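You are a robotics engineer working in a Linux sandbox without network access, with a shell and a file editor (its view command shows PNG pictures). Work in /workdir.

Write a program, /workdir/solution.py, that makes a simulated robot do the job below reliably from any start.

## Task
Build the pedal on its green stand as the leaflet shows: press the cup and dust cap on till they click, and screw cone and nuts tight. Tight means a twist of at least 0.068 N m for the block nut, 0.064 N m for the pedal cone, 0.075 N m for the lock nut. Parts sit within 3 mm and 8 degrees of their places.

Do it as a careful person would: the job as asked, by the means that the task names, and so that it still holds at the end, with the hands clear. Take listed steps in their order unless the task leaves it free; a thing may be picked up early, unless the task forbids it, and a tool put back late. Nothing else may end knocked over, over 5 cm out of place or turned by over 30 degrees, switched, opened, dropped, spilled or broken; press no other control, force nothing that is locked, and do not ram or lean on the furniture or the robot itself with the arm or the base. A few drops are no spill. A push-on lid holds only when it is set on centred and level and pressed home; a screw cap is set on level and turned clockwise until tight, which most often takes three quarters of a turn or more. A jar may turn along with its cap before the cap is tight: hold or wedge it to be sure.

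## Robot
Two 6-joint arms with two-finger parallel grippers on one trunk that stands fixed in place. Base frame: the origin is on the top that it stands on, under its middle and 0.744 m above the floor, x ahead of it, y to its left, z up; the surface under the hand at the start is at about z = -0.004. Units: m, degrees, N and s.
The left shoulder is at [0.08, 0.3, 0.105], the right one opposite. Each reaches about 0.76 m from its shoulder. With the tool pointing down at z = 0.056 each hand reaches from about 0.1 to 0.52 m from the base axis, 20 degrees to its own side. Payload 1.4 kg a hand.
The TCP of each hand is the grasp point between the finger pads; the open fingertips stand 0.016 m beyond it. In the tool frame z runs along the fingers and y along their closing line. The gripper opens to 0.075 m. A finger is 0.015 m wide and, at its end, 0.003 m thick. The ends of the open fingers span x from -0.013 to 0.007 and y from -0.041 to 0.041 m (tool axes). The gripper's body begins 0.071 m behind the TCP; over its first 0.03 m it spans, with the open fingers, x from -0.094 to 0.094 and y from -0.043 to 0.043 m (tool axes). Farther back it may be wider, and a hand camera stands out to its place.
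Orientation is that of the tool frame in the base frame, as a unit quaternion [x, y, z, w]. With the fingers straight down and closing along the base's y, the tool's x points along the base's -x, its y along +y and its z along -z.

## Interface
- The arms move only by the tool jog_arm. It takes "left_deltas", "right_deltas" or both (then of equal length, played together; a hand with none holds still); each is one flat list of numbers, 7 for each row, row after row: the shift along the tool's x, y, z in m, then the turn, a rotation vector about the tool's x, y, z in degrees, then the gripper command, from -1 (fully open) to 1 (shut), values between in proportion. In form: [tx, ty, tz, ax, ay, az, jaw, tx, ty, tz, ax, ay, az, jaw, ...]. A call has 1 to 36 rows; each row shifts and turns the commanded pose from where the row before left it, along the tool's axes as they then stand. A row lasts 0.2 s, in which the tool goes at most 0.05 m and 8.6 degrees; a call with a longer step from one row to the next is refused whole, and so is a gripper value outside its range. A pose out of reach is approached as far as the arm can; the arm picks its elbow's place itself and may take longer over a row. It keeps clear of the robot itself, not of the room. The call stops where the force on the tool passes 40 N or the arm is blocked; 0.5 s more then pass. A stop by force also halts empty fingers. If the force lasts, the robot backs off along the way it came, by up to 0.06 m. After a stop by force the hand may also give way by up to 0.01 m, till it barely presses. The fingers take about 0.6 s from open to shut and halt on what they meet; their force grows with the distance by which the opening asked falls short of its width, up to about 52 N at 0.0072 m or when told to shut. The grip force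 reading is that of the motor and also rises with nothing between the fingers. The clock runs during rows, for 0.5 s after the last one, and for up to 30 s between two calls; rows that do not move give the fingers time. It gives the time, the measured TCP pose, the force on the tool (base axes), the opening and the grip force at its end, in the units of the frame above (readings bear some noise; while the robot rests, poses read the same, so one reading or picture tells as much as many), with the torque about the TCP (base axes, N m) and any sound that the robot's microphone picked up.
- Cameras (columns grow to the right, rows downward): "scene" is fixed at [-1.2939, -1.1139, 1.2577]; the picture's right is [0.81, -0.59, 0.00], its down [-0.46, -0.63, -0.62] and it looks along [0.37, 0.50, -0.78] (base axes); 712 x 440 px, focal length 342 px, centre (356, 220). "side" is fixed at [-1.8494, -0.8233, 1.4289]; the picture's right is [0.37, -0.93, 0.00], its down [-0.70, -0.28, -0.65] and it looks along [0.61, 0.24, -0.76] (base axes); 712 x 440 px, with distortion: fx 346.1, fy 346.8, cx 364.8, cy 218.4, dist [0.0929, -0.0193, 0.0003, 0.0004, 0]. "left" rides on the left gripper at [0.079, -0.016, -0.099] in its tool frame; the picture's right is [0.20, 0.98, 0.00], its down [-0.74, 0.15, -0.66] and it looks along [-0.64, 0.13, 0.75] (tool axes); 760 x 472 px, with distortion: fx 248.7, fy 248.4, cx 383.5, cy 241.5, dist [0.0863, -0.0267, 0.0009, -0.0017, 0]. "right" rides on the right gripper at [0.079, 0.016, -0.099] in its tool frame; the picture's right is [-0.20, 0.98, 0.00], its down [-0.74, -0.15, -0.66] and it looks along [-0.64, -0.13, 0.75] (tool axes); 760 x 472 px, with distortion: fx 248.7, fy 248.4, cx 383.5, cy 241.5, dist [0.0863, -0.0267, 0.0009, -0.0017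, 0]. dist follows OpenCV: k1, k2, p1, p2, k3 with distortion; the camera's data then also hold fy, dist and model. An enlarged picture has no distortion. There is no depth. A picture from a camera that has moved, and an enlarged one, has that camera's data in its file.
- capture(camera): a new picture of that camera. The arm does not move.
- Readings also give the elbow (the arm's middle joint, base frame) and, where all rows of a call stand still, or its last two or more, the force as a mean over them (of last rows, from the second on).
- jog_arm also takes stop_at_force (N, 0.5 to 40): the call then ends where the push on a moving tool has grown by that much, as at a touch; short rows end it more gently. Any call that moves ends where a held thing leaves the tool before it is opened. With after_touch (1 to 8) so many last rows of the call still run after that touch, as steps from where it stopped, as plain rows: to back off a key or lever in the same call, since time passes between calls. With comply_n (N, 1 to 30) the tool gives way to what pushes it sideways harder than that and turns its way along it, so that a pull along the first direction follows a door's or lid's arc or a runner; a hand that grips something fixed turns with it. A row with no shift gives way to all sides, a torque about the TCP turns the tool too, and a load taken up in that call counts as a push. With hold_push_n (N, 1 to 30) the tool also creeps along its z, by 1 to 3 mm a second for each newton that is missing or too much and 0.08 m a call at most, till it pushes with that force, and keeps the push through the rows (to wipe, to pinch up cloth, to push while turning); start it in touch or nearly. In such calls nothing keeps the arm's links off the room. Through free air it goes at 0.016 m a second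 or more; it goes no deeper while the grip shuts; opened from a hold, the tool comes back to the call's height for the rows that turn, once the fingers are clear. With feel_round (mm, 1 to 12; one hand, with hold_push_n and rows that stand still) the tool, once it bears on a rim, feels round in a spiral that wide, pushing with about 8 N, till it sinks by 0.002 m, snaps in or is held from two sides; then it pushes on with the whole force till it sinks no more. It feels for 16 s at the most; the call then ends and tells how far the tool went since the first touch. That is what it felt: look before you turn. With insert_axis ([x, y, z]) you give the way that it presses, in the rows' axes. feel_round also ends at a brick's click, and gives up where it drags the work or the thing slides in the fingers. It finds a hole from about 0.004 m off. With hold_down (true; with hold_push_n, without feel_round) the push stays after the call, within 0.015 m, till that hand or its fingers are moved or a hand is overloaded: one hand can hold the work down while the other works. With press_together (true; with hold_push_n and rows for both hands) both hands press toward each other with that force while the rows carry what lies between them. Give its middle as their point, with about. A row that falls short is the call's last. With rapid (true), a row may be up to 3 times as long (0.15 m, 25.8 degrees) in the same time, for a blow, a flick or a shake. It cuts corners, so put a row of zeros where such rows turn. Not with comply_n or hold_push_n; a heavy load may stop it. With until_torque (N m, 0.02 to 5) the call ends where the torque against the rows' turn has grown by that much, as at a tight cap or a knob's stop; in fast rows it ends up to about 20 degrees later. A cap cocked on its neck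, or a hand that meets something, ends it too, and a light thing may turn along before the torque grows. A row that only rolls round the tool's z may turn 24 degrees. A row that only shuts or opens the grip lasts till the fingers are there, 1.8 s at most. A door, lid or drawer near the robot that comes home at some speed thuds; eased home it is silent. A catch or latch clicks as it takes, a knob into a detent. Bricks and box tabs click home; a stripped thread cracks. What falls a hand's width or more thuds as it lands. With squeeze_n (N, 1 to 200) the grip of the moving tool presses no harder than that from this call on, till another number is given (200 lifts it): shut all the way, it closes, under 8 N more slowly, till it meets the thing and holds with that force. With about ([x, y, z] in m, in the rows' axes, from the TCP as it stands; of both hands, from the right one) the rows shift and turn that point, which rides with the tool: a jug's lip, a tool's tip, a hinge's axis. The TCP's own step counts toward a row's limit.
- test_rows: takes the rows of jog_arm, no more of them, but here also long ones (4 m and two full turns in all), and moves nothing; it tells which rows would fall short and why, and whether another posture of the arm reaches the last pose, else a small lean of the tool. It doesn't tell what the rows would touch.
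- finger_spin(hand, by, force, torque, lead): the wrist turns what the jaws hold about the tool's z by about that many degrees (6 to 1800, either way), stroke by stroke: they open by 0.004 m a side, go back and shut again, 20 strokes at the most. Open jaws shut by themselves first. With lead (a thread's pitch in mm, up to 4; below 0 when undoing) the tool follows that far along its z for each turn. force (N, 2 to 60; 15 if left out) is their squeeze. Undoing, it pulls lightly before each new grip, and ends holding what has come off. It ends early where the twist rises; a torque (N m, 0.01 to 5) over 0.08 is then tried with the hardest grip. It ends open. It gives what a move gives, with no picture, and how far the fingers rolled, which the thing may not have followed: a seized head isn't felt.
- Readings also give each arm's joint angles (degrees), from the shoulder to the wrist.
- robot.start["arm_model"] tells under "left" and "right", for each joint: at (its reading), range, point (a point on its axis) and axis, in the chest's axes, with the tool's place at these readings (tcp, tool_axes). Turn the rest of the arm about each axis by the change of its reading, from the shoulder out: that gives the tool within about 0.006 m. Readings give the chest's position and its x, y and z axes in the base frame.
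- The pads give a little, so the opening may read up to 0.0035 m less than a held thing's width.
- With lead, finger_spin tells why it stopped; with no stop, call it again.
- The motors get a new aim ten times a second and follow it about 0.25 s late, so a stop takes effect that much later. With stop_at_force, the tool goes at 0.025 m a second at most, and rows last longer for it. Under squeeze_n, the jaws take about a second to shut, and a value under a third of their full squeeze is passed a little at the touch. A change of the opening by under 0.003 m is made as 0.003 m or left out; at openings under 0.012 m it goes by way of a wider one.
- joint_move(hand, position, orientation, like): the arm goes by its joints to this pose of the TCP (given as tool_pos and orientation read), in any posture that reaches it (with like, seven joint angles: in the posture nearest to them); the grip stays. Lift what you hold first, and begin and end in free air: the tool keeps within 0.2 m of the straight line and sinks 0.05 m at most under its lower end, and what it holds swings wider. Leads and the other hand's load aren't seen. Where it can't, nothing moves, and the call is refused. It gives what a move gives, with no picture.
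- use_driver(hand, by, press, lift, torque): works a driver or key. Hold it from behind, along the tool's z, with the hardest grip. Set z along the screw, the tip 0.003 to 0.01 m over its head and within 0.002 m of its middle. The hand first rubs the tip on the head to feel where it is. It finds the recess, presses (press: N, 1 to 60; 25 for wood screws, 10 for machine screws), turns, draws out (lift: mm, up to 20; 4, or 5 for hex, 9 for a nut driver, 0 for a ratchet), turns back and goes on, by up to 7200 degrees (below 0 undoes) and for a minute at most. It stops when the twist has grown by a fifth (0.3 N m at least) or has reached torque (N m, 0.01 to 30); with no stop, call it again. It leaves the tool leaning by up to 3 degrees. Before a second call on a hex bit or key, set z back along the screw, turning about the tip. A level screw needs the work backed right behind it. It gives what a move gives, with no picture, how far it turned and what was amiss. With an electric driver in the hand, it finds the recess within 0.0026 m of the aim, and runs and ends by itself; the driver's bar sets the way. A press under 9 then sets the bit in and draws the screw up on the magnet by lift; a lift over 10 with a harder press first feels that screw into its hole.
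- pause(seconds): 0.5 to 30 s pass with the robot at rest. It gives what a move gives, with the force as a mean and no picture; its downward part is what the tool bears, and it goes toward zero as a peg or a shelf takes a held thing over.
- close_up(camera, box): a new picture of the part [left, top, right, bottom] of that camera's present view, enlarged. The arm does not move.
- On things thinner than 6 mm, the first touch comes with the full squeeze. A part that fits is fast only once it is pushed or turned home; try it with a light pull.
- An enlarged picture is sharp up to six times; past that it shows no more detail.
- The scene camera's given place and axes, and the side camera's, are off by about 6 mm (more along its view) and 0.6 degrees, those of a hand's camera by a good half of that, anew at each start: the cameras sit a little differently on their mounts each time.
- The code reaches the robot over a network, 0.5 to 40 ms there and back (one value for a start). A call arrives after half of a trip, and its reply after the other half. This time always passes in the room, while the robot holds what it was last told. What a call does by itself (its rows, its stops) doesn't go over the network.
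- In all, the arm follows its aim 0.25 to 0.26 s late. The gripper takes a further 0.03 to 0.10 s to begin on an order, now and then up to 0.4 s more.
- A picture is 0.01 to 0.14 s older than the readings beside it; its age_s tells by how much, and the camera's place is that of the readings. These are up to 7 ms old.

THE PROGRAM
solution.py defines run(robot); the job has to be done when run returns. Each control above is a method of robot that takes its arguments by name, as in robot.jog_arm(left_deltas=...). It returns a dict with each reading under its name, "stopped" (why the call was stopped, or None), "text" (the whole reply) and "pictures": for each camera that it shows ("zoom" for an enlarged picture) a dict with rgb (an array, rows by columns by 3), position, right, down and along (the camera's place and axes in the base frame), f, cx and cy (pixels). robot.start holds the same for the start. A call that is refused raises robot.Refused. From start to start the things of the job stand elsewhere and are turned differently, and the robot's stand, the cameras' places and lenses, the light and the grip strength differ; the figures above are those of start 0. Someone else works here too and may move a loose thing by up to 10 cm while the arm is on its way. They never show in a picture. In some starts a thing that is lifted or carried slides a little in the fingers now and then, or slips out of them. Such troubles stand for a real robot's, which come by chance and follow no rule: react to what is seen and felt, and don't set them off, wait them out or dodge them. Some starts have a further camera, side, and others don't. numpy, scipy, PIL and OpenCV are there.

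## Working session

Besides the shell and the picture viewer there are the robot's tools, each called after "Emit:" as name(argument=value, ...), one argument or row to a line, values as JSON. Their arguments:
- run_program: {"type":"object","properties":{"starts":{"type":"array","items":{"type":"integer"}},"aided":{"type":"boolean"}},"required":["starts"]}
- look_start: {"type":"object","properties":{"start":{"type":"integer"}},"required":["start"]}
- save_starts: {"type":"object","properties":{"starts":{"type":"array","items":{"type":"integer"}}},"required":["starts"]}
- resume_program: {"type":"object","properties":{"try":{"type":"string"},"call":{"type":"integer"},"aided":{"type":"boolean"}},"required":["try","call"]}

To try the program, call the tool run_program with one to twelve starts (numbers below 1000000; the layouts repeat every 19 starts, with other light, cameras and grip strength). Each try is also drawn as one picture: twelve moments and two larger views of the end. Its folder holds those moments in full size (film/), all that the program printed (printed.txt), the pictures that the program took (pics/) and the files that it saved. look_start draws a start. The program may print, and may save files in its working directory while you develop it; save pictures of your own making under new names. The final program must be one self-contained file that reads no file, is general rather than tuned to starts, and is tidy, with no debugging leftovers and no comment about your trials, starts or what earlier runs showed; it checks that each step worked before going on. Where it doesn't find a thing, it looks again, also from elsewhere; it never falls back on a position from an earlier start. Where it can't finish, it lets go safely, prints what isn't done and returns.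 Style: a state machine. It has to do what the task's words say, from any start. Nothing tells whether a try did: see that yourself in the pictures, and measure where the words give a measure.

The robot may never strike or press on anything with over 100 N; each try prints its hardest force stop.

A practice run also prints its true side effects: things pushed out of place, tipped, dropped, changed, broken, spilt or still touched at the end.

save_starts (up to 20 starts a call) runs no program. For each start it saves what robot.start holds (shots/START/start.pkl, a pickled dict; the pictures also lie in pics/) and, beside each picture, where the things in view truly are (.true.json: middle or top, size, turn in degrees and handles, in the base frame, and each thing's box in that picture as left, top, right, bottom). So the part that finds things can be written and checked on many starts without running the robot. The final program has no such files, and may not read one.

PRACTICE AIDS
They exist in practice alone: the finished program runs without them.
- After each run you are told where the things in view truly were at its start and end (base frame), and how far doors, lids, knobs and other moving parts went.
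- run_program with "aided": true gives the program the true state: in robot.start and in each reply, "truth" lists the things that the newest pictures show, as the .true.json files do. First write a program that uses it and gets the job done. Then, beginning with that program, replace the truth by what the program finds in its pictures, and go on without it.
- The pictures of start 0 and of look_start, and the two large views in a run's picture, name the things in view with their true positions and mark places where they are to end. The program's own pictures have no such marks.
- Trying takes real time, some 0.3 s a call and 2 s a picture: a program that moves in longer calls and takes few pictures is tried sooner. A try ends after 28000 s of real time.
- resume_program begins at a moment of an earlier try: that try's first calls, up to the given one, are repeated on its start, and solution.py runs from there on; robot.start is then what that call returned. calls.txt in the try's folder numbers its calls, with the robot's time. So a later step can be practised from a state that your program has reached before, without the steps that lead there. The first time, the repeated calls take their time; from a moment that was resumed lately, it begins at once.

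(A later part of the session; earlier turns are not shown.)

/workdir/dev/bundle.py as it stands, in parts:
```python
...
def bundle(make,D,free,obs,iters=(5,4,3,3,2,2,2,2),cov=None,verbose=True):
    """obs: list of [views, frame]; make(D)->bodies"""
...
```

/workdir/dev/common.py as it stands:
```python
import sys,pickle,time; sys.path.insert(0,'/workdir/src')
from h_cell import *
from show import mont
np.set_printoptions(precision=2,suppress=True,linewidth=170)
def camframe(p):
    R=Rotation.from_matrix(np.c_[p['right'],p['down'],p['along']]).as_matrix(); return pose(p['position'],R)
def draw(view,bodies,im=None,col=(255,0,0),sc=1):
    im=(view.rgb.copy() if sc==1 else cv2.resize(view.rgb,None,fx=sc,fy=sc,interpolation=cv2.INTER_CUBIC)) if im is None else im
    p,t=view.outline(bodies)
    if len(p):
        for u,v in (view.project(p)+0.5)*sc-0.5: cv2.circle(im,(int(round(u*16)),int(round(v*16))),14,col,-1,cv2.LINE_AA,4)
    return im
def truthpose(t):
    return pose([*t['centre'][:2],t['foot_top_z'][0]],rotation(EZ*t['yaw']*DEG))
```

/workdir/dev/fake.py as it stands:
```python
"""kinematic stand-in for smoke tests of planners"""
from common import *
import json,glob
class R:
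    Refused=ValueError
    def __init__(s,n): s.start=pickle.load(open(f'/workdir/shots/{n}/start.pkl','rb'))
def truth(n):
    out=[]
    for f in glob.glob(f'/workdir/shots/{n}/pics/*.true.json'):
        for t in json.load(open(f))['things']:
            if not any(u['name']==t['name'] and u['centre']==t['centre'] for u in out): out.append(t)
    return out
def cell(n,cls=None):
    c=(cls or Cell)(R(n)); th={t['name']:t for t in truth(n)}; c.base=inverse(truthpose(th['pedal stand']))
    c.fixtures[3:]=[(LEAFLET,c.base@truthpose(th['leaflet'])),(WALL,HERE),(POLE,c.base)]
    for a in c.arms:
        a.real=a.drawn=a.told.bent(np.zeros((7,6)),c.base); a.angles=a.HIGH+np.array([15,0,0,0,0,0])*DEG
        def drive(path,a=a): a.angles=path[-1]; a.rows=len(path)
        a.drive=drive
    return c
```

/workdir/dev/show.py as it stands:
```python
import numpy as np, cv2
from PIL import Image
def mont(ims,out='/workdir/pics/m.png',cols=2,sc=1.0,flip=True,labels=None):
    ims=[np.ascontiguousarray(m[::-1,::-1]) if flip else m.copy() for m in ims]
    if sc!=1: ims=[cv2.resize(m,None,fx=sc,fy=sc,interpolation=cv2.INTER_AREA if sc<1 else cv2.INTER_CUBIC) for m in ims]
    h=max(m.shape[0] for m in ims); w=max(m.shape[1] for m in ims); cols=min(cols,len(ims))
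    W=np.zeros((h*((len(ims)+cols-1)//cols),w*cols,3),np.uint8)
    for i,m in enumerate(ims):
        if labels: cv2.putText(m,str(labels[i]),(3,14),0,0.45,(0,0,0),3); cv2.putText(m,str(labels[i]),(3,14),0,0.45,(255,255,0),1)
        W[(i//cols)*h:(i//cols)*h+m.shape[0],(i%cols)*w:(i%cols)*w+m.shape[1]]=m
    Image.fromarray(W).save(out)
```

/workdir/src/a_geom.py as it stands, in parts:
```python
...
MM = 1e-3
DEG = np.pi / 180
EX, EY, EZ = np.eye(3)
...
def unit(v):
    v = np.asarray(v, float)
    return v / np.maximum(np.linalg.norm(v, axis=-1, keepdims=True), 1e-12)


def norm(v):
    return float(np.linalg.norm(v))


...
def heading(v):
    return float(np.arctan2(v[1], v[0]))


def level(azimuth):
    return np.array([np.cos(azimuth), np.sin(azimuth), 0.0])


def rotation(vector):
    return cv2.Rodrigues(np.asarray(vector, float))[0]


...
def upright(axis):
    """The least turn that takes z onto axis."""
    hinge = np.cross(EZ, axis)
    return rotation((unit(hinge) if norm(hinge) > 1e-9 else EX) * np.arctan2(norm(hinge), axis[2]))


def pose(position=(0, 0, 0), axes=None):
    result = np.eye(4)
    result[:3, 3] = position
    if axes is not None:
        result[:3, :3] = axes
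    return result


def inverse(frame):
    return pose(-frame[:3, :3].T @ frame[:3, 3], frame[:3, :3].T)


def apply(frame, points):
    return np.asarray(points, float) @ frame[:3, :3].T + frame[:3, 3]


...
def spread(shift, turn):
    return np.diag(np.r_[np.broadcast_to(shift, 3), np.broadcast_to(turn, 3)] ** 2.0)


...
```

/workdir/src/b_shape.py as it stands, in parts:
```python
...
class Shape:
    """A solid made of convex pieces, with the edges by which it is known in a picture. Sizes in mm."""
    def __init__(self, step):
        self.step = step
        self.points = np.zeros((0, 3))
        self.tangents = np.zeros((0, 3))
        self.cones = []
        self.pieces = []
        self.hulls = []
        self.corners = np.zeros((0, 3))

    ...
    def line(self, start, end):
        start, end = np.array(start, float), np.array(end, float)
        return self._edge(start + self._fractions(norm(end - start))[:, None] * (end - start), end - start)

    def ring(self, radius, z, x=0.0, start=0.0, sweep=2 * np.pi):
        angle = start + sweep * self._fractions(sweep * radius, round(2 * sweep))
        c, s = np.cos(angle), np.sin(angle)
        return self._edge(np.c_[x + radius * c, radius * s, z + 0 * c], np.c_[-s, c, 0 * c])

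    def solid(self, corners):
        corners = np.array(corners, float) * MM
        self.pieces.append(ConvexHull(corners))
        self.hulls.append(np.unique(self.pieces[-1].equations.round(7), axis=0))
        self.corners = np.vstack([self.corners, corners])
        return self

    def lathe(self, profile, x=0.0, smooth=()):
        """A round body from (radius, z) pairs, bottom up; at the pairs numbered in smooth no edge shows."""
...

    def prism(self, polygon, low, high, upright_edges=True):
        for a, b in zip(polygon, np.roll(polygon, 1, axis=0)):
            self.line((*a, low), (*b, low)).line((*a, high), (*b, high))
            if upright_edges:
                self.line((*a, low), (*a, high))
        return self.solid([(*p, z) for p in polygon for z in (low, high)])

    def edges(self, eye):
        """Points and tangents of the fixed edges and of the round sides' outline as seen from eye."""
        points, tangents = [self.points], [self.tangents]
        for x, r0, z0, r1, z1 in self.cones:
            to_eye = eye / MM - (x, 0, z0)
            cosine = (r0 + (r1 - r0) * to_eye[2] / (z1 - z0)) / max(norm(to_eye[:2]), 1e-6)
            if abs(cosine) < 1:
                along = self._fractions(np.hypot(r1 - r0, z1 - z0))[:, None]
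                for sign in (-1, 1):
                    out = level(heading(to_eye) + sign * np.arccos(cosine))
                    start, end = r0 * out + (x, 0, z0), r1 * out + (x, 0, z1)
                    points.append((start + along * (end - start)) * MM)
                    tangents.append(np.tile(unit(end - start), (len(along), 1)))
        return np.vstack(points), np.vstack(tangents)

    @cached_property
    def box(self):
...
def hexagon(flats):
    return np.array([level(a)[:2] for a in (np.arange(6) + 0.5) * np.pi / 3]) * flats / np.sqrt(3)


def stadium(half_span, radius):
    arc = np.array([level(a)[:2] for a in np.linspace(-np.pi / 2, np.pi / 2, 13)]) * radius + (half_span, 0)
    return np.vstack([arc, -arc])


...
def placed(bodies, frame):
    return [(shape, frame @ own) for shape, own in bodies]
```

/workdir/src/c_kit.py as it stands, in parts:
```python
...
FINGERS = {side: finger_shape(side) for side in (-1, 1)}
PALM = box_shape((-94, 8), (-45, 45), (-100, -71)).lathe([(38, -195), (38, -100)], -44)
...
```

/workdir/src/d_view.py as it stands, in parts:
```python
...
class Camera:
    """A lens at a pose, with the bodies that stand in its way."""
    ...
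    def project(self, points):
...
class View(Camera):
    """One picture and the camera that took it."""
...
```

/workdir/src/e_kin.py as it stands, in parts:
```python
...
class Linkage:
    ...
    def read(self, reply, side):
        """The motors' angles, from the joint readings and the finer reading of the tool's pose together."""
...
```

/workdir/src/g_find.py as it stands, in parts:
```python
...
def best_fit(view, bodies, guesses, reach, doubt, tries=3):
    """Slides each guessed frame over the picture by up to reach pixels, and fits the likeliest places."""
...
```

Emit:
run_program(
  starts=[8,15,11,6],
  aided=true,
)

```text
start 8: the program ran to its end; ended at 229 s after 116 calls; force stops 0; side effects: none; picture: runs/009_start8/film.png
truly, at the start (base frame, m): chrome barrel middle [0.592, 0.045, 0.045], turned -168.0 degrees; tread block middle [0.649, 0.104, 0.045], turned -156.0 degrees; tread block middle [0.778, 0.184, 0.005], turned 86.0 degrees; end plate middle [0.606, 0.145, 0.015], turned -168.0 degrees; copper washer middle [0.353, 0.085, 0.015], turned -168.0 degrees; block nut middle [0.689, 0.189, 0.015], turned -168.0 degrees; pedal cup middle [0.372, -0.003, 0.016], turned -168.0 degrees; dust cap middle [0.182, -0.046, 0.006], turned -107.0 degrees; pedal stand middle [0.469, 0.069, 0.088], turned -168.0 degrees; rubber-block footpedal board middle [0.469, 0.069, 0.006], turned -168.0 degrees; leaflet middle [0.572, -0.158, 0.126], turned -169.0 degrees
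truly, at the end (base frame, m): chrome barrel middle [0.592, 0.045, 0.045], turned -168.0 degrees; tread block middle [0.649, 0.104, 0.045], turned -156.0 degrees; tread block middle [0.778, 0.184, 0.005], turned 86.0 degrees; end plate middle [0.606, 0.145, 0.015], turned -168.0 degrees; ball cage middle [0.314, -0.015, 0.015], turned -168.0 degrees; copper washer middle [0.353, 0.085, 0.015], turned -168.0 degrees; block nut middle [0.7, 0.14, 0.015], turned -168.0 degrees; pedal cup middle [0.372, -0.003, 0.016], turned -168.0 degrees; pedal cone middle [0.255, -0.028, 0.015], turned -168.0 degrees; lock nut middle [0.295, 0.073, 0.014], turned -168.0 degrees; dust cap middle [0.182, -0.046, 0.006], turned -107.0 degrees; pedal stand middle [0.469, 0.069, 0.088], turned -168.0 degrees; leaflet middle [0.572, -0.158, 0.126], turned -169.0 degrees; rubber-block footpedal board middle [0.469, 0.069, 0.006], turned -168.0 degrees
leaflet [-55.18 240.12 -10.61] [-53.55 243.45 121.  ]
  sight left 0.61 [ 3.8 22.2 13.  -0.5 -1.3 -0.4]
  sight left 0.64 [-2.2  1.7 -0.6  0.1 -0.1  0.2]
  sight left 0.59 [-2.2 -2.  -0.7 -0.4 -0.2  0.1]
  sight left 0.62 [ 2.8  4.   0.3 -0.1 -0.3 -0.7]
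  sight left 0.68 [-2.9 -0.9 -0.4  0.3 -0.2  0.3]
  sight left 0.6 [ 2.3  0.5 -1.  -0.1 -0.2 -0.5]
  sight left 0.67 [ 2.2 -0.1 -2.2 -0.4  0.2 -0.3]
  sight left 0.71 [-2.1 -0.4 -0.3 -0.4  0.2  0. ]
  sight left 0.61 [-0.5 -1.5  0.6  0.1 -0.   0.2]
  sight left 0.69 [-0.4  1.1  0.2  0.1  0.2  0.1]
  sight left 0.75 [ 4.1 -1.7 -1.2  0.2 -0.3  0.1]
  mount 0.016 0.82 [-0.33  1.78  1.92]
  mount 0.03 0.8 [-0.65  1.85  2.41]
  mount 0.048 0.79 [-0.94  1.98  3.  ]
  mount 0.075 0.72 [-0.94  2.01  2.99]
mount [  79.95  -17.73 -101.94] lag [[-0.3  -0.73 -1.23 -0.73 -0.71 -0.75]
 [ 0.33  0.97  0.69  0.81  0.76  0.81]] clock 97.2
  sight right 0.73 [-2.9 -0.6  3.6  0.  -0.5 -0.4]
  sight right 0.67 [-1.9 -0.1  0.4 -0.  -0.4 -0.1]
  sight right 0.76 [-2.1  2.1  1.2  0.4  0.1  0.2]
  sight right 0.69 [ 1.6 -0.4 -0.4 -0.  -0.2  0.1]
  sight right 0.63 [-0.2 -2.5  0.8  0.  -0.  -0.4]
  sight right 0.73 [ 2.  -2.7 -0.7 -0.  -0.1  0.4]
  sight right 0.74 [ 0.2 -0.8  0.4  0.1  0.3  0.4]
  sight right 0.73 [-2.   2.2 -1.3  0.2 -0.1 -0.1]
  sight right 0.72 [-0.1 -1.3 -0.7 -0.2 -0.2  0.3]
  sight right 0.75 [ 0.5 -0.8 -0.7  0.  -0.   0.3]
  sight right 0.68 [ 0.8 -1.  -0.8 -0.  -0.3  0.3]
  mount 0.016 0.73 [ 1.68 -2.49  0.7 ]
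  mount 0.03 0.8 [ 1.42 -2.59  1.26]
  mount 0.048 0.83 [ 1.38 -2.6   1.25]
  mount 0.075 0.82 [ 1.32 -2.63  1.37]
mount [  77.67   18.5  -100.33] lag [[-0.41 -0.98 -0.81 -1.01 -0.6  -0.64]
 [ 0.45  1.07  0.78  0.63  0.75  0.56]] clock 156.8
done 229.4

start 15: the program ran to its end; ended at 293 s after 141 calls; force stops 0; side effects: none; picture: runs/009_start15/film.png
truly, at the start (base frame, m): chrome barrel middle [0.415, 0.18, 0.048], turned -125.0 degrees; tread block middle [0.454, 0.154, 0.048], turned 72.0 degrees; tread block middle [0.333, 0.37, 0.036], turned 73.0 degrees; end plate middle [0.357, 0.263, 0.018], turned -125.0 degrees; block nut middle [0.43, 0.323, 0.017], turned -125.0 degrees; block nut middle [0.389, 0.351, 0.017], turned -125.0 degrees; pedal cup middle [0.427, 0.042, 0.002], turned 40.0 degrees; dust cap middle [0.262, -0.205, 0.008], turned 68.0 degrees; pedal stand middle [0.308, 0.115, 0.09], turned -125.0 degrees; rubber-block footpedal board middle [0.308, 0.115, 0.008], turned -125.0 degrees; leaflet middle [0.507, -0.062, 0.128], turned -129.0 degrees; green work shorts middle [0.626, 0.522, 0.029], its own corners (two of the hem, then the upper outer ends) [[0.661, 0.553, -0.003], [0.55, 0.621, -0.003], [0.49, 0.535, 0.001], [0.597, 0.429, -0.002]], the middle of its top edge [0.552, 0.549, -0.003], 18% lying open
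truly, at the end (base frame, m): chrome barrel middle [0.415, 0.18, 0.048], turned -125.0 degrees; tread block middle [0.454, 0.154, 0.048], turned 72.0 degrees; tread block middle [0.333, 0.37, 0.036], turned 73.0 degrees; end plate middle [0.357, 0.263, 0.018], turned -125.0 degrees; ball cage middle [0.251, -0.053, 0.018], turned -125.0 degrees; copper washer middle [0.212, 0.048, 0.018], turned -125.0 degrees; block nut middle [0.43, 0.323, 0.017], turned -125.0 degrees; block nut middle [0.389, 0.351, 0.017], turned -125.0 degrees; pedal cup middle [0.427, 0.042, 0.002], turned 40.0 degrees; pedal cone middle [0.216, -0.102, 0.017], turned -125.0 degrees; lock nut middle [0.177, -0.001, 0.017], turned -125.0 degrees; dust cap middle [0.262, -0.205, 0.008], turned 68.0 degrees; pedal stand middle [0.308, 0.115, 0.09], turned -125.0 degrees; rubber-block footpedal board middle [0.308, 0.115, 0.008], turned -125.0 degrees; leaflet middle [0.507, -0.062, 0.128], turned -129.0 degrees
leaflet [ 27.17 260.42  -9.34] [ 30.85 264.53 120.  ]
  sight left 0.68 [-8.6  0.2 -1.6 -0.6  0.6  0.2]
  sight left 0.7 [-0.3 -0.1 -3.8 -0.5 -0.5  0.1]
  sight left 0.65 [ 0.2 -0.7 -1.4 -0.1 -0.2  0.1]
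  sight left 0.66 [ 0.8 -0.3 -0.1  0.1  0.  -0.4]
  sight left 0.67 [ 2.9 -1.7 -0.2 -0.   0.2 -0. ]
  sight left 0.67 [ 0.9  0.7 -0.8  0.   0.  -0.2]
  sight left 0.65 [-0.   1.1  0.6  0.1  0.2  0.2]
  sight left 0.7 [-0.7 -0.7 -0.   0.1 -0.3  0.3]
  sight left 0.65 [ 0.8  0.7  0.2  0.  -0.3 -0.3]
  sight left 0.66 [-0.8 -0.3  0.4  0.2 -0.1  0.3]
  sight left 0.75 [ 1.1 -0.4 -0.7  0.1 -0.  -0.2]
  mount 0.016 0.84 [ 3.87  2.74 -4.55]
  mount 0.03 0.82 [ 3.66  2.8  -4.17]
  mount 0.048 0.79 [ 3.78  2.72 -4.42]
  mount 0.075 0.77 [ 3.82  2.69 -4.29]
mount [ 75.23 -18.88 -94.57] lag [[-0.27 -0.58 -1.17 -0.89 -0.83 -0.7 ]
 [ 0.39  0.64  0.82  0.86  0.71  0.83]] clock 73.9
  sight right 0.75 [-1.7 -2.7 -6.1  0.5 -0.2  0.1]
  sight right 0.68 [ 0.6  3.4  1.3 -0.2 -0.   0.3]
  sight right 0.62 [-3.  -2.5  3.   0.2  0.1  0.2]
  sight right 0.68 [-0.5 -0.4  1.1 -0.2  0.   0.3]
  sight right 0.7 [-1.   1.5 -0.5  0.1  0.2 -0.2]
  sight right 0.69 [-1.7 -1.   0.6 -0.2 -0.1 -0.5]
  sight right 0.64 [-0.4  0.2  0.4  0.1 -0.3 -0.3]
  sight right 0.74 [ 0.2 -1.5  0.3 -0.1 -0.   0.1]
  sight right 0.78 [ 0.   0.5  0.2 -0.3  0.3 -0.2]
  sight right 0.68 [ 0.5  1.7 -0.  -0.2  0.1 -0.1]
  sight right 0.71 [-0.1 -1.7 -0.3  0.3 -0.1  0.3]
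  mount 0.016 0.81 [ 2.43  2.15 -5.25]
  mount 0.03 0.81 [ 2.27  2.13 -5.05]
  mount 0.048 0.78 [ 2.23  2.12 -4.98]
  mount 0.075 0.81 [ 2.24  2.13 -4.92]
mount [ 76.76  13.91 -94.02] lag [[-0.33 -0.78 -1.08 -0.89 -0.76 -0.57]
 [ 0.22  0.81  0.68  0.96  0.5   0.57]] clock 144.1
done 293.4

start 11: the program ran to its end; ended at 343 s after 161 calls; force stops 0; side effects: none; picture: runs/009_start11/film.png
truly, at the start (base frame, m): chrome barrel middle [0.396, 0.143, 0.044], turned -95.0 degrees; tread block middle [0.259, 0.052, 0.044], turned -30.0 degrees; tread block middle [0.386, 0.343, 0.032], turned 156.0 degrees; end plate middle [0.304, 0.186, 0.014], turned -95.0 degrees; ball cage middle [0.373, -0.141, 0.014], turned -95.0 degrees; block nut middle [0.336, 0.273, 0.014], turned -95.0 degrees; pedal cup middle [0.425, -0.027, 0.011], turned -179.0 degrees; pedal cone middle [0.368, -0.201, 0.014], turned -95.0 degrees; dust cap middle [0.431, -0.294, 0.005], turned 45.0 degrees; green work shorts middle [0.403, 0.545, 0.026], its own corners (two of the hem, then the upper outer ends) [[0.417, 0.59, -0.006], [0.288, 0.591, -0.007], [0.28, 0.487, -0.002], [0.426, 0.45, -0.006]], the middle of its top edge [0.326, 0.531, -0.006], 18% lying open; pedal stand middle [0.337, 0.033, 0.087], turned -95.0 degrees; rubber-block footpedal board middle [0.337, 0.033, 0.005], turned -95.0 degrees; leaflet middle [0.621, -0.036, 0.125], turned -93.0 degrees
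truly, at the end (base frame, m): chrome barrel middle [0.396, 0.143, 0.044], turned -95.0 degrees; tread block middle [0.259, 0.052, 0.044], turned -30.0 degrees; tread block middle [0.386, 0.343, 0.032], turned 156.0 degrees; end plate middle [0.304, 0.186, 0.014], turned -95.0 degrees; ball cage middle [0.373, -0.141, 0.014], turned -95.0 degrees; copper washer middle [0.288, -0.074, 0.014], turned -95.0 degrees; block nut middle [0.336, 0.273, 0.014], turned -95.0 degrees; block nut middle [0.286, 0.277, 0.014], turned -95.0 degrees; pedal cup middle [0.425, -0.027, 0.011], turned -179.0 degrees; pedal cone middle [0.368, -0.201, 0.014], turned -95.0 degrees; lock nut middle [0.283, -0.134, 0.013], turned -95.0 degrees; dust cap middle [0.431, -0.294, 0.005], turned 45.0 degrees; pedal stand middle [0.337, 0.033, 0.087], turned -95.0 degrees; rubber-block footpedal board middle [0.337, 0.033, 0.005], turned -95.0 degrees; green work shorts middle [0.403, 0.545, 0.026], its own corners (two of the hem, then the upper outer ends) [[0.417, 0.59, -0.006], [0.288, 0.591, -0.007], [0.28, 0.487, -0.002], [0.426, 0.45, -0.006]], the middle of its top edge [0.326, 0.531, -0.006], 18% lying open
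leaflet [ 44.81 284.39  -9.56] [ 43.99 288.93 121.  ]
  sight left 0.71 [-0.2  1.8 -0.5 -0.6  0.8 -0.3]
  sight left 0.7 [ 5.9  3.9 -0.8  0.7  0.4  0.2]
  sight left 0.63 [-2.7 -2.2 -2.7 -0.6 -0.  -0.2]
  sight left 0.65 [ 3.9 -1.4 -0.9  0.1  0.2 -0.6]
  sight left 0.61 [-0.9  0.3  0.5  0.   0.2  0.4]
  sight left 0.65 [-0.   0.4  0.8 -0.2  0.  -0.1]
  sight left 0.69 [-1.6  1.8  1.5 -0.   0.2  0.4]
  sight left 0.79 [ 0.6 -0.1 -0.8  0.3 -0.2  0.2]
  sight left 0.76 [-0.1  0.2  0.8  0.1  0.3 -0.1]
  sight left 0.7 [-0.9  0.4 -0.4 -0.4  0.   0.3]
  sight left 0.65 [ 0.2  2.  -0.  -0.3 -0.2  0.2]
  mount 0.016 0.8 [-4.78  2.16  5.06]
  mount 0.03 0.83 [-5.11  2.22  5.64]
  mount 0.048 0.71 [-5.18  2.33  6.03]
  mount 0.075 0.72 [-5.17  2.37  6.01]
mount [  84.23  -18.04 -104.91] lag [[-0.19 -0.75 -1.09 -0.96 -0.75 -0.65]
 [ 0.25  0.81  0.95  0.89  0.68  0.64]] clock 81.9
  sight right 0.67 [-1.   4.8 -1.9  0.5 -0.1 -0.3]
  sight right 0.71 [-6.  -3.7 -0.5  0.   0.4  0.3]
  sight right 0.77 [-0.3  0.3 -2.6 -0.   0.3  0. ]
  sight right 0.65 [-1.1 -0.9 -0.9 -0.8  0.1  0.1]
  sight right 0.68 [-1.5 -1.1 -0.6 -0.1 -0.2  0.4]
  sight right 0.62 [ 0.3 -0.3 -0.5 -0.3 -0.2  0.3]
  sight right 0.67 [ 0.2  1.   0.2 -0.1 -0.3 -0.2]
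  sight right 0.72 [ 1.5  2.5  0.5  0.   0.1 -0.2]
  sight right 0.72 [-0.5 -2.   0.1  0.1  0.2 -0.1]
  sight right 0.72 [ 0.4 -0.5 -0.1  0.  -0.1 -0.1]
  sight right 0.74 [-0.1  1.2 -0.8  0.   0.  -0.2]
  mount 0.016 0.86 [-0.83  3.48 -2.45]
  mount 0.03 0.87 [-0.82  3.5  -2.57]
  mount 0.048 0.88 [-0.86  3.49 -2.51]
  mount 0.075 0.81 [-0.85  3.53 -2.48]
mount [ 79.84  12.6  -96.48] lag [[-0.43 -0.73 -1.06 -1.   -0.73 -0.76]
 [ 0.37  0.88  0.86  0.78  0.93  0.66]] clock 144.4
done 343.2

start 6: the program ran to its end; ended at 335 s after 157 calls; force stops 0; side effects: none; picture: runs/009_start6/film.png
truly, at the start (base frame, m): chrome barrel middle [0.431, 0.17, 0.046], turned -95.0 degrees; tread block middle [0.362, 0.144, 0.046], turned -4.0 degrees; tread block middle [0.223, 0.311, 0.008], turned -94.0 degrees; end plate middle [0.339, 0.213, 0.016], turned -95.0 degrees; ball cage middle [0.408, -0.114, 0.016], turned -95.0 degrees; block nut middle [0.371, 0.3, 0.015], turned -95.0 degrees; block nut middle [0.322, 0.304, 0.015], turned -95.0 degrees; pedal cup middle [0.456, -0.037, 0.013], turned 5.0 degrees; pedal cone middle [0.403, -0.174, 0.015], turned -95.0 degrees; dust cap middle [0.335, -0.215, 0.019], turned 175.0 degrees; pedal stand middle [0.372, 0.06, 0.088], turned -95.0 degrees; rubber-block footpedal board middle [0.372, 0.06, 0.007], turned -95.0 degrees; green work shorts middle [0.439, 0.572, 0.027], its own corners (two of the hem, then the upper outer ends) [[0.453, 0.617, -0.005], [0.324, 0.618, -0.005], [0.316, 0.514, -0.001], [0.462, 0.477, -0.004]], the middle of its top edge [0.362, 0.558, -0.005], 18% lying open; leaflet middle [0.635, -0.035, 0.126], turned -90.0 degrees
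truly, at the end (base frame, m): chrome barrel middle [0.431, 0.17, 0.046], turned -95.0 degrees; tread block middle [0.362, 0.144, 0.046], turned -4.0 degrees; tread block middle [0.223, 0.311, 0.008], turned -94.0 degrees; end plate middle [0.339, 0.213, 0.016], turned -95.0 degrees; ball cage middle [0.408, -0.114, 0.016], turned -95.0 degrees; copper washer middle [0.323, -0.047, 0.016], turned -95.0 degrees; block nut middle [0.371, 0.3, 0.015], turned -95.0 degrees; block nut middle [0.322, 0.304, 0.015], turned -95.0 degrees; pedal cup middle [0.456, -0.037, 0.013], turned 5.0 degrees; pedal cone middle [0.403, -0.174, 0.015], turned -95.0 degrees; lock nut middle [0.319, -0.107, 0.015], turned -95.0 degrees; dust cap middle [0.335, -0.215, 0.019], turned 175.0 degrees; pedal stand middle [0.372, 0.06, 0.088], turned -95.0 degrees; rubber-block footpedal board middle [0.372, 0.06, 0.007], turned -95.0 degrees
leaflet [ 73.08 266.84  -9.85] [ 71.72 270.28 120.  ]
  sight left 0.72 [-5.1 -3.3 -8.3  0.5 -0.5 -0.1]
  sight left 0.71 [ 0.2  3.4 -6.7 -0.1  0.3 -0. ]
  sight left 0.71 [-1.7 -0.8  1.  -0.  -0.3 -0.1]
  sight left 0.73 [-0.7 -1.9  0.3  0.1 -0.1 -0.1]
  sight left 0.67 [-1.  -0.4 -1.4 -0.4  0.2 -0.2]
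  sight left 0.76 [-0.   0.1  0.4 -0.   0.1  0.5]
  sight left 0.62 [ 2.7 -3.5 -1.   0.4  0.3 -0.5]
  sight left 0.55 [-0.4  1.1 -2.5 -0.5 -0.8 -0.5]
  sight left 0.63 [ 0.6 -0.   0.1 -0.3  0.2 -0. ]
  sight left 0.7 [-1.2 -0.7 -2.   0.1  0.3 -0.3]
  sight left 0.77 [ 1.4 -0.  -0.3 -0.2 -0.2 -0.4]
  mount 0.016 0.77 [ 2.56  0.01 -7.26]
  mount 0.03 0.82 [ 1.86  0.21 -5.91]
  mount 0.048 0.84 [ 1.58  0.3  -5.47]
  mount 0.075 0.83 [ 1.61  0.39 -5.33]
mount [ 77.45 -15.94 -93.57] lag [[-0.44 -0.61 -1.02 -0.94 -0.83 -0.88]
 [ 0.26  0.62  0.94  0.66  0.87  0.68]] clock 80.1
  sight right 0.7 [-4.6 -3.6 -3.2 -0.6 -0.6  0.9]
  sight right 0.74 [ 0.2 -0.2 -1.8 -0.5  0.1 -0.3]
  sight right 0.69 [-1.3  2.3 -4.   0.2 -0.7  0.6]
  sight right 0.65 [-0.2  0.5  0.  -0.1  0.5 -0.3]
  sight right 0.66 [-1.  -0.2  0.1  0.1 -0.6  0.2]
  sight right 0.62 [-0.7  2.5 -1.2  0.3 -0.1  0.2]
  sight right 0.67 [-0.5  1.7 -0.4 -0.4  0.  -0.3]
  sight right 0.72 [-0.1  2.5  1.4 -0.   0.2 -0.1]
  sight right 0.74 [-0.5  0.1 -0.5 -0.2 -0.   0. ]
  sight right 0.73 [ 0.9  1.3  0.4 -0.1  0.3 -0.1]
  sight right 0.77 [ 0.7  0.8 -0.4 -0.2  0.3  0. ]
  mount 0.016 0.84 [-3.49  3.41 -2.79]
  mount 0.03 0.78 [-3.34  3.48 -2.93]
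  mount 0.048 0.74 [-3.63  3.39 -2.29]
  mount 0.075 0.78 [-3.47  3.43 -2.66]
mount [ 82.52  12.63 -96.37] lag [[-0.43 -0.73 -1.07 -0.9  -0.89 -0.8 ]
 [ 0.28  0.97  0.73  0.71  0.81  0.53]] clock 146.0
done 334.6
```

```bash
cd /workdir && sed -i 's/print(\(.*\))  # DEV/trace(\1)  # DEV/' src/*.py && cat >> src/a_geom.py <<'E'
def trace(*a):  # DEV
    with open("log.txt", "a") as f: print(*a, file=f)  # DEV
E
cat >> dev/common.py <<'E'
def views(run):
    out=[]
    with open(f'/workdir/runs/{run}/views.pkl','rb') as f:
        while True:
            try: e=pickle.load(f); e['run']=run; out.append(e)
            except EOFError: return out
def rgb(e): return np.ascontiguousarray(cv2.imread('/workdir/runs/%s/v%04d.png'%(e['run'],e['n']))[:,:,::-1])
def view(e):
    bl=[(s,e['hand']@pose(EY*k*e['width']/2)) for k,s in FINGERS.items()]+[(PALM,e['hand'])]
    return View({**e['pic'],'rgb':rgb(e)},e['frame'],bl)
def crop(im,c,r,size=240):
    M=np.array([[size/2/r,0,size/2-c[0]*size/2/r],[0,size/2/r,size/2-c[1]*size/2/r]]); return cv2.warpAffine(im,M,(size,size),flags=cv2.INTER_CUBIC)
E
cd dev; python3 - <<'E'
from common import *
V=sum((views(f'009_start{s}') for s in(6,11,15,8)),[])
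ims=[];lab=[]
for name,r in(('pedal cup',.02),('dust cap',.026),('ball cage',.013),('pedal cone',.013)):
    L=[e for e in V if e['tag']==name]; print(name,len(L))
    for e in [L[i] for i in np.linspace(0,len(L)-1,6).round().astype(int)]:
        th={t['name']:t for t in e['truth']}; from fake import truth
        S=truthpose([t for t in truth(int(e['run'][9:])) if t['name']=='pedal stand'][0])
        if name not in th: continue
        v=view(e); p=apply(inverse(S),th[name]['centre']); ims.append(crop(v.rgb,v.project(p)[0],r*v.focal[0]/apply(inverse(v.frame),p)[2])); lab.append(e['run'][9:]+':%d'%e['n'])
mont(ims,cols=6,labels=lab)
E
```

```text
pedal cup 5
dust cap 9
ball cage 8
pedal cone 6
```

View /workdir/pics/m.png

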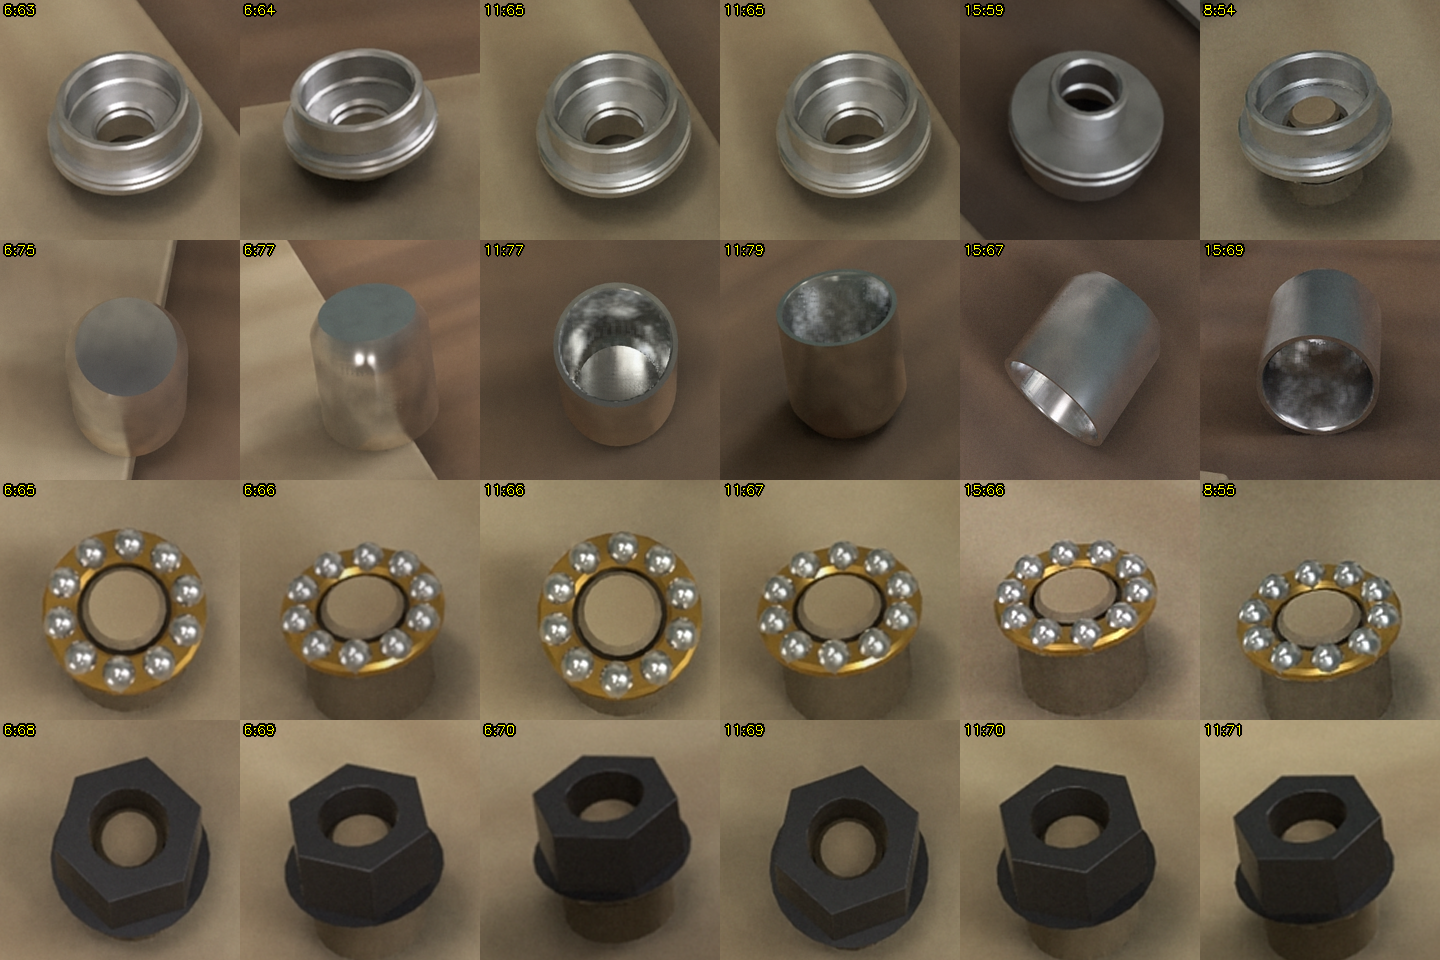

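```bash
cd /workdir/dev; cat > parts_data.py <<'E'
from fake import *
V=sum((views(f'009_start{s}') for s in(6,11,15,8)),[])
SS={s:truthpose([t for t in truth(s) if t['name']=='pedal stand'][0]) for s in(6,11,15,8)}
def items(name):
    out=[]
    for e in V:
        if e['tag']!=name: continue
        S=SS[int(e['run'][9:])]; c=Camera({**e['pic'],'rgb':np.zeros((473,760))},e['frame'])
        T=[(norm(c.project(apply(inverse(S),t['centre']))[0]-c.size/2),i,t) for i,t in enumerate(e['truth']) if t['name']==name]
        if T: t=min(T)[2]; out.append((e,apply(inverse(S),t['centre']),t['yaw']*DEG-heading(S[:3,0]),t))
    return out
E
python3 - <<'E'
from parts_data import *
ims=[];lab=[]
for name,r,k in(('block nut',.009,3),('lock nut',.01,3),('copper washer',.012,3),('end plate',.04,3),('chrome barrel',.045,4),('tread block',.05,6)):
    L=items(name); print(name,len(L))
    for e,p,yaw,t in [L[i] for i in np.linspace(0,len(L)-1,k).round().astype(int)]:
        v=view(e); ims.append(crop(v.rgb,v.project(p)[0],r*v.focal[0]/apply(inverse(v.frame),p)[2],250)); lab.append(e['run'][9:]+':%d'%e['n'])
mont(ims,cols=6,labels=lab)
E
```

```text
block nut 18
lock nut 6
copper washer 5
end plate 11
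chrome barrel 7
tread block 13
```

View /workdir/pics/m.png

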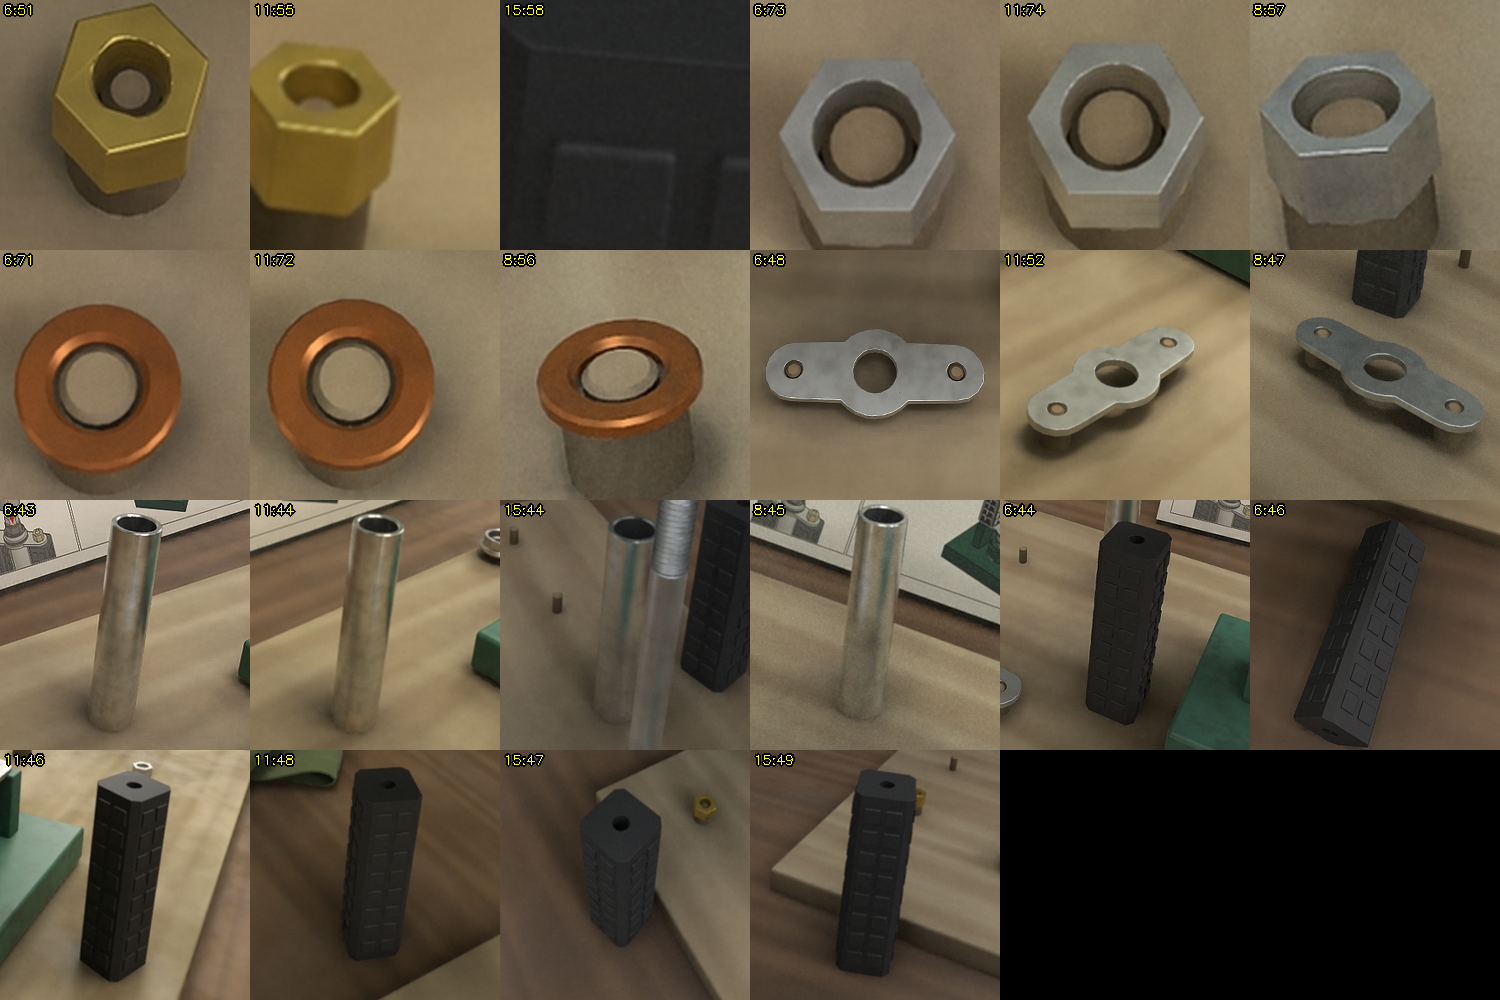

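```bash
cd /workdir && python3 - <<'E'
s=open('src/b_shape.py').read()
s=s.replace('''        self.cones = []
''','''        self.cones = []
        self.balls = []
''')
s=s.replace('''    def prism(self''','''    def ball(self, centre, radius):
        self.balls.append((centre, radius))
        return self.solid(centre + radius * unit([n for n in itertools.product((-1, 0, 1), repeat=3) if any(n)]))

    def prism(self''')
s=s.replace('''        return np.vstack(points), np.vstack(tangents)

    @cached''','''        for centre, radius in self.balls:
            axes = upright(eye / MM - centre)
            out = np.array([level(angle) for angle in np.arange(8) * np.pi / 4]) @ axes.T
            points.append((centre + radius * out) * MM)
            tangents.append(np.cross(axes[:, 2], out))
        return np.vstack(points), np.vstack(tangents)

    @cached''')
open('src/b_shape.py','w').write(s)
E
cd dev; cat > b3.py <<'E'
from parts_data import *
from bundle import bundle
def octagon(h,c): return np.array([rotation(EZ*k*np.pi/2)[:2,:2]@p for k in range(4) for p in((h,c-h),(h,h-c))])
def plate(D):
    s=Shape(1); neck=np.arcsin(D['n']/D['c'])
    for z,side in itertools.product((0,D['t']),(-1,1)):
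        s.ring(D['r'],z,26*side,-side*np.pi/2,np.pi).ring(D['c'],z,0,neck+(side<0)*np.pi,np.pi-2*neck).ring(D['h'],z,26*side)
        for y in(-1,1): s.line((D['c']*side*np.cos(neck),y*D['n'],z),(26*side,y*D['r'],z))
    s.ring(D['H'],D['t']).solid([(*p,z) for p in stadium(26,D['r']) for z in(0,D['t'])])
    return s.lathe([(D['c'],0),(D['c'],D['t'])],smooth=(0,1))
def cage(D):
    s=Shape(.6).lathe([(D['r'],D['a']),(D['r'],D['b'])]).ring(D['i'],D['b'])
    for k in range(11): s.ball(D['R']*level(k*2*np.pi/11)+2*EZ,D['s'])
    return s
def block(D):
    s=Shape(1.5).prism(octagon(D['h'],D['c']),0,80).ring(D['i'],80).ring(D['i'],0)
    return s
M={'chrome barrel':(80,lambda D:Shape(1).lathe([(D['r'],0),(D['r'],80)]).ring(D['i'],80),dict(r=9,i=7),'ri'),
'tread block':(80,block,dict(h=11.5,c=2,i=3),'hci'),
'end plate':(2.5,plate,dict(r=9.1,c=14.1,n=10,t=2.5,h=3.2,H=7),'rcnthH'),
'block nut':(7,lambda D:Shape(.4).prism(hexagon(D['f']),0,D['t']).ring(D['i'],D['t']),dict(f=10,t=7,i=2.9),'fti'),
'lock nut':(6,lambda D:Shape(.5).prism(hexagon(D['f']),0,D['t']).ring(D['i'],D['t']),dict(f=12,t=6,i=4.3),'fti'),
'copper washer':(2,lambda D:Shape(.5).lathe([(D['r'],0),(D['r'],D['t'])]).ring(D['i'],D['t']),dict(r=8,t=2,i=4.4),'rti'),
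'pedal cone':(9.4,lambda D:Shape(.6).prism(hexagon(D['f']),D['a'],9.4).ring(D['i'],9.4).lathe([(5.5,0),(D['r'],D['a'])]),dict(f=14,a=3,i=4.3,r=8.5),'fair'),
'ball cage':(4,cage,dict(r=8.75,a=1.3,b=2.5,i=4.8,R=6.8,s=1.8),'rabiRs'),
'pedal cup':(14,lambda D:Shape(.8).lathe([(D['s'],0),(D['s'],D['a']),(D['F'],D['a']),(D['F'],D['b']),(D['w'],D['b']),(D['w'],14)]).ring(D['i'],14).ring(D['j'],0),dict(s=6.4,a=5.5,F=13,b=8,w=11.2,i=9.7,j=5),'saFbwij'),
'dust cap':(26,lambda D:Shape(.8).lathe([(D['r'],0),(D['r'],D['a']),(D['t'],26)],smooth=(1,)).ring(D['i'],0),dict(r=13,a=22.5,t=10.3,i=11.5),'rati')}
ims=[];lab=[]
for name,(H,mk,D,free) in M.items():
    if len(sys.argv)>1 and name not in sys.argv: continue
    obs=[]; B=[(mk(D),pose([0,0,-H*MM/2]))]; P=[]
    for e,p,yaw,t in items(name):
        v=view(e); G=[pose(p,rotation(EZ*yaw)@rotation(EX*t['tilt']*DEG))]
        if t['tilt']==90: G=[pose(p,rotation(EZ*(yaw+k*np.pi/12))@rotation(EX*np.pi/2)) for k in range(24)]
        if name=='ball cage': G=[G[0]@pose(axes=rotation(EZ*k*DEG)) for k in(0,8,16,24)]
        f=best_fit(v,B,G,.025*v.focal[0],lambda f:spread(.002,.02))
        if f.score>.3: obs.append([[v],f.frame]); P.append((p,yaw))
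    print(name,len(obs),end=' '); mk2=lambda D:[(mk(D),pose([0,0,-H*MM/2]))]
    fr=[k for k in free if k!=dict(zip(M,'--xffrfRFr'))[name]]
    D=bundle(mk2,D,fr,obs,(6,5,4,3,3,2,2),cov=spread(.002,.004))
    print('    dist ratio %.3f'%np.median([norm(o[1][:3,3]-o[0][0].eye)/norm(p-o[0][0].eye) for o,(p,_) in zip(obs,P)]),'yaw %.1f'%np.median([heading(o[1][:3,0])/DEG for o in obs]))
    for o in(obs[1],obs[-2]):
        v=o[0][0]; ims.append(crop(draw(v,placed(mk2(D),o[1])),v.project(o[1][:3,3])[0],1.15*mk(D).radius*v.focal[0]/apply(inverse(v.frame),o[1][:3,3])[2],290))
mont(ims,cols=5)
E
python3 b3.py
```

```text
chrome barrel 7 score 0.613 r=8.73 i=6.63
    dist ratio 1.011 yaw 0.3
tread block 13 score 0.573 h=11.48 c=2.45 i=2.86
    dist ratio 1.015 yaw -108.1
end plate 10 score 0.873 r=8.94 c=13.97 n=9.47 t=2.16 h=2.91 H=6.85
    dist ratio 0.999 yaw -0.1
block nut 17 score 0.790 t=6.88 i=2.76
    dist ratio 1.013 yaw 0.2
lock nut 6 score 0.795 t=6.48 i=4.18
    dist ratio 0.991 yaw 0.1
copper washer 5 score 0.818 t=1.12 i=4.22
    dist ratio 1.007 yaw 0.2
pedal cone 6 score 0.811 a=2.57 i=4.23 r=8.58
    dist ratio 0.997 yaw -0.1
ball cage 8 score 0.617 r=8.83 a=1.58 b=2.27 i=4.50 s=1.83
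    dist ratio 0.992 yaw 4.2
pedal cup 5 score 0.609 s=6.42 a=6.00 b=7.95 w=11.11 i=9.77 j=4.89
    dist ratio 1.018 yaw 99.9
dust cap 9 score 0.745 a=21.96 t=10.65 i=11.92
    dist ratio 1.008 yaw -90.1
```

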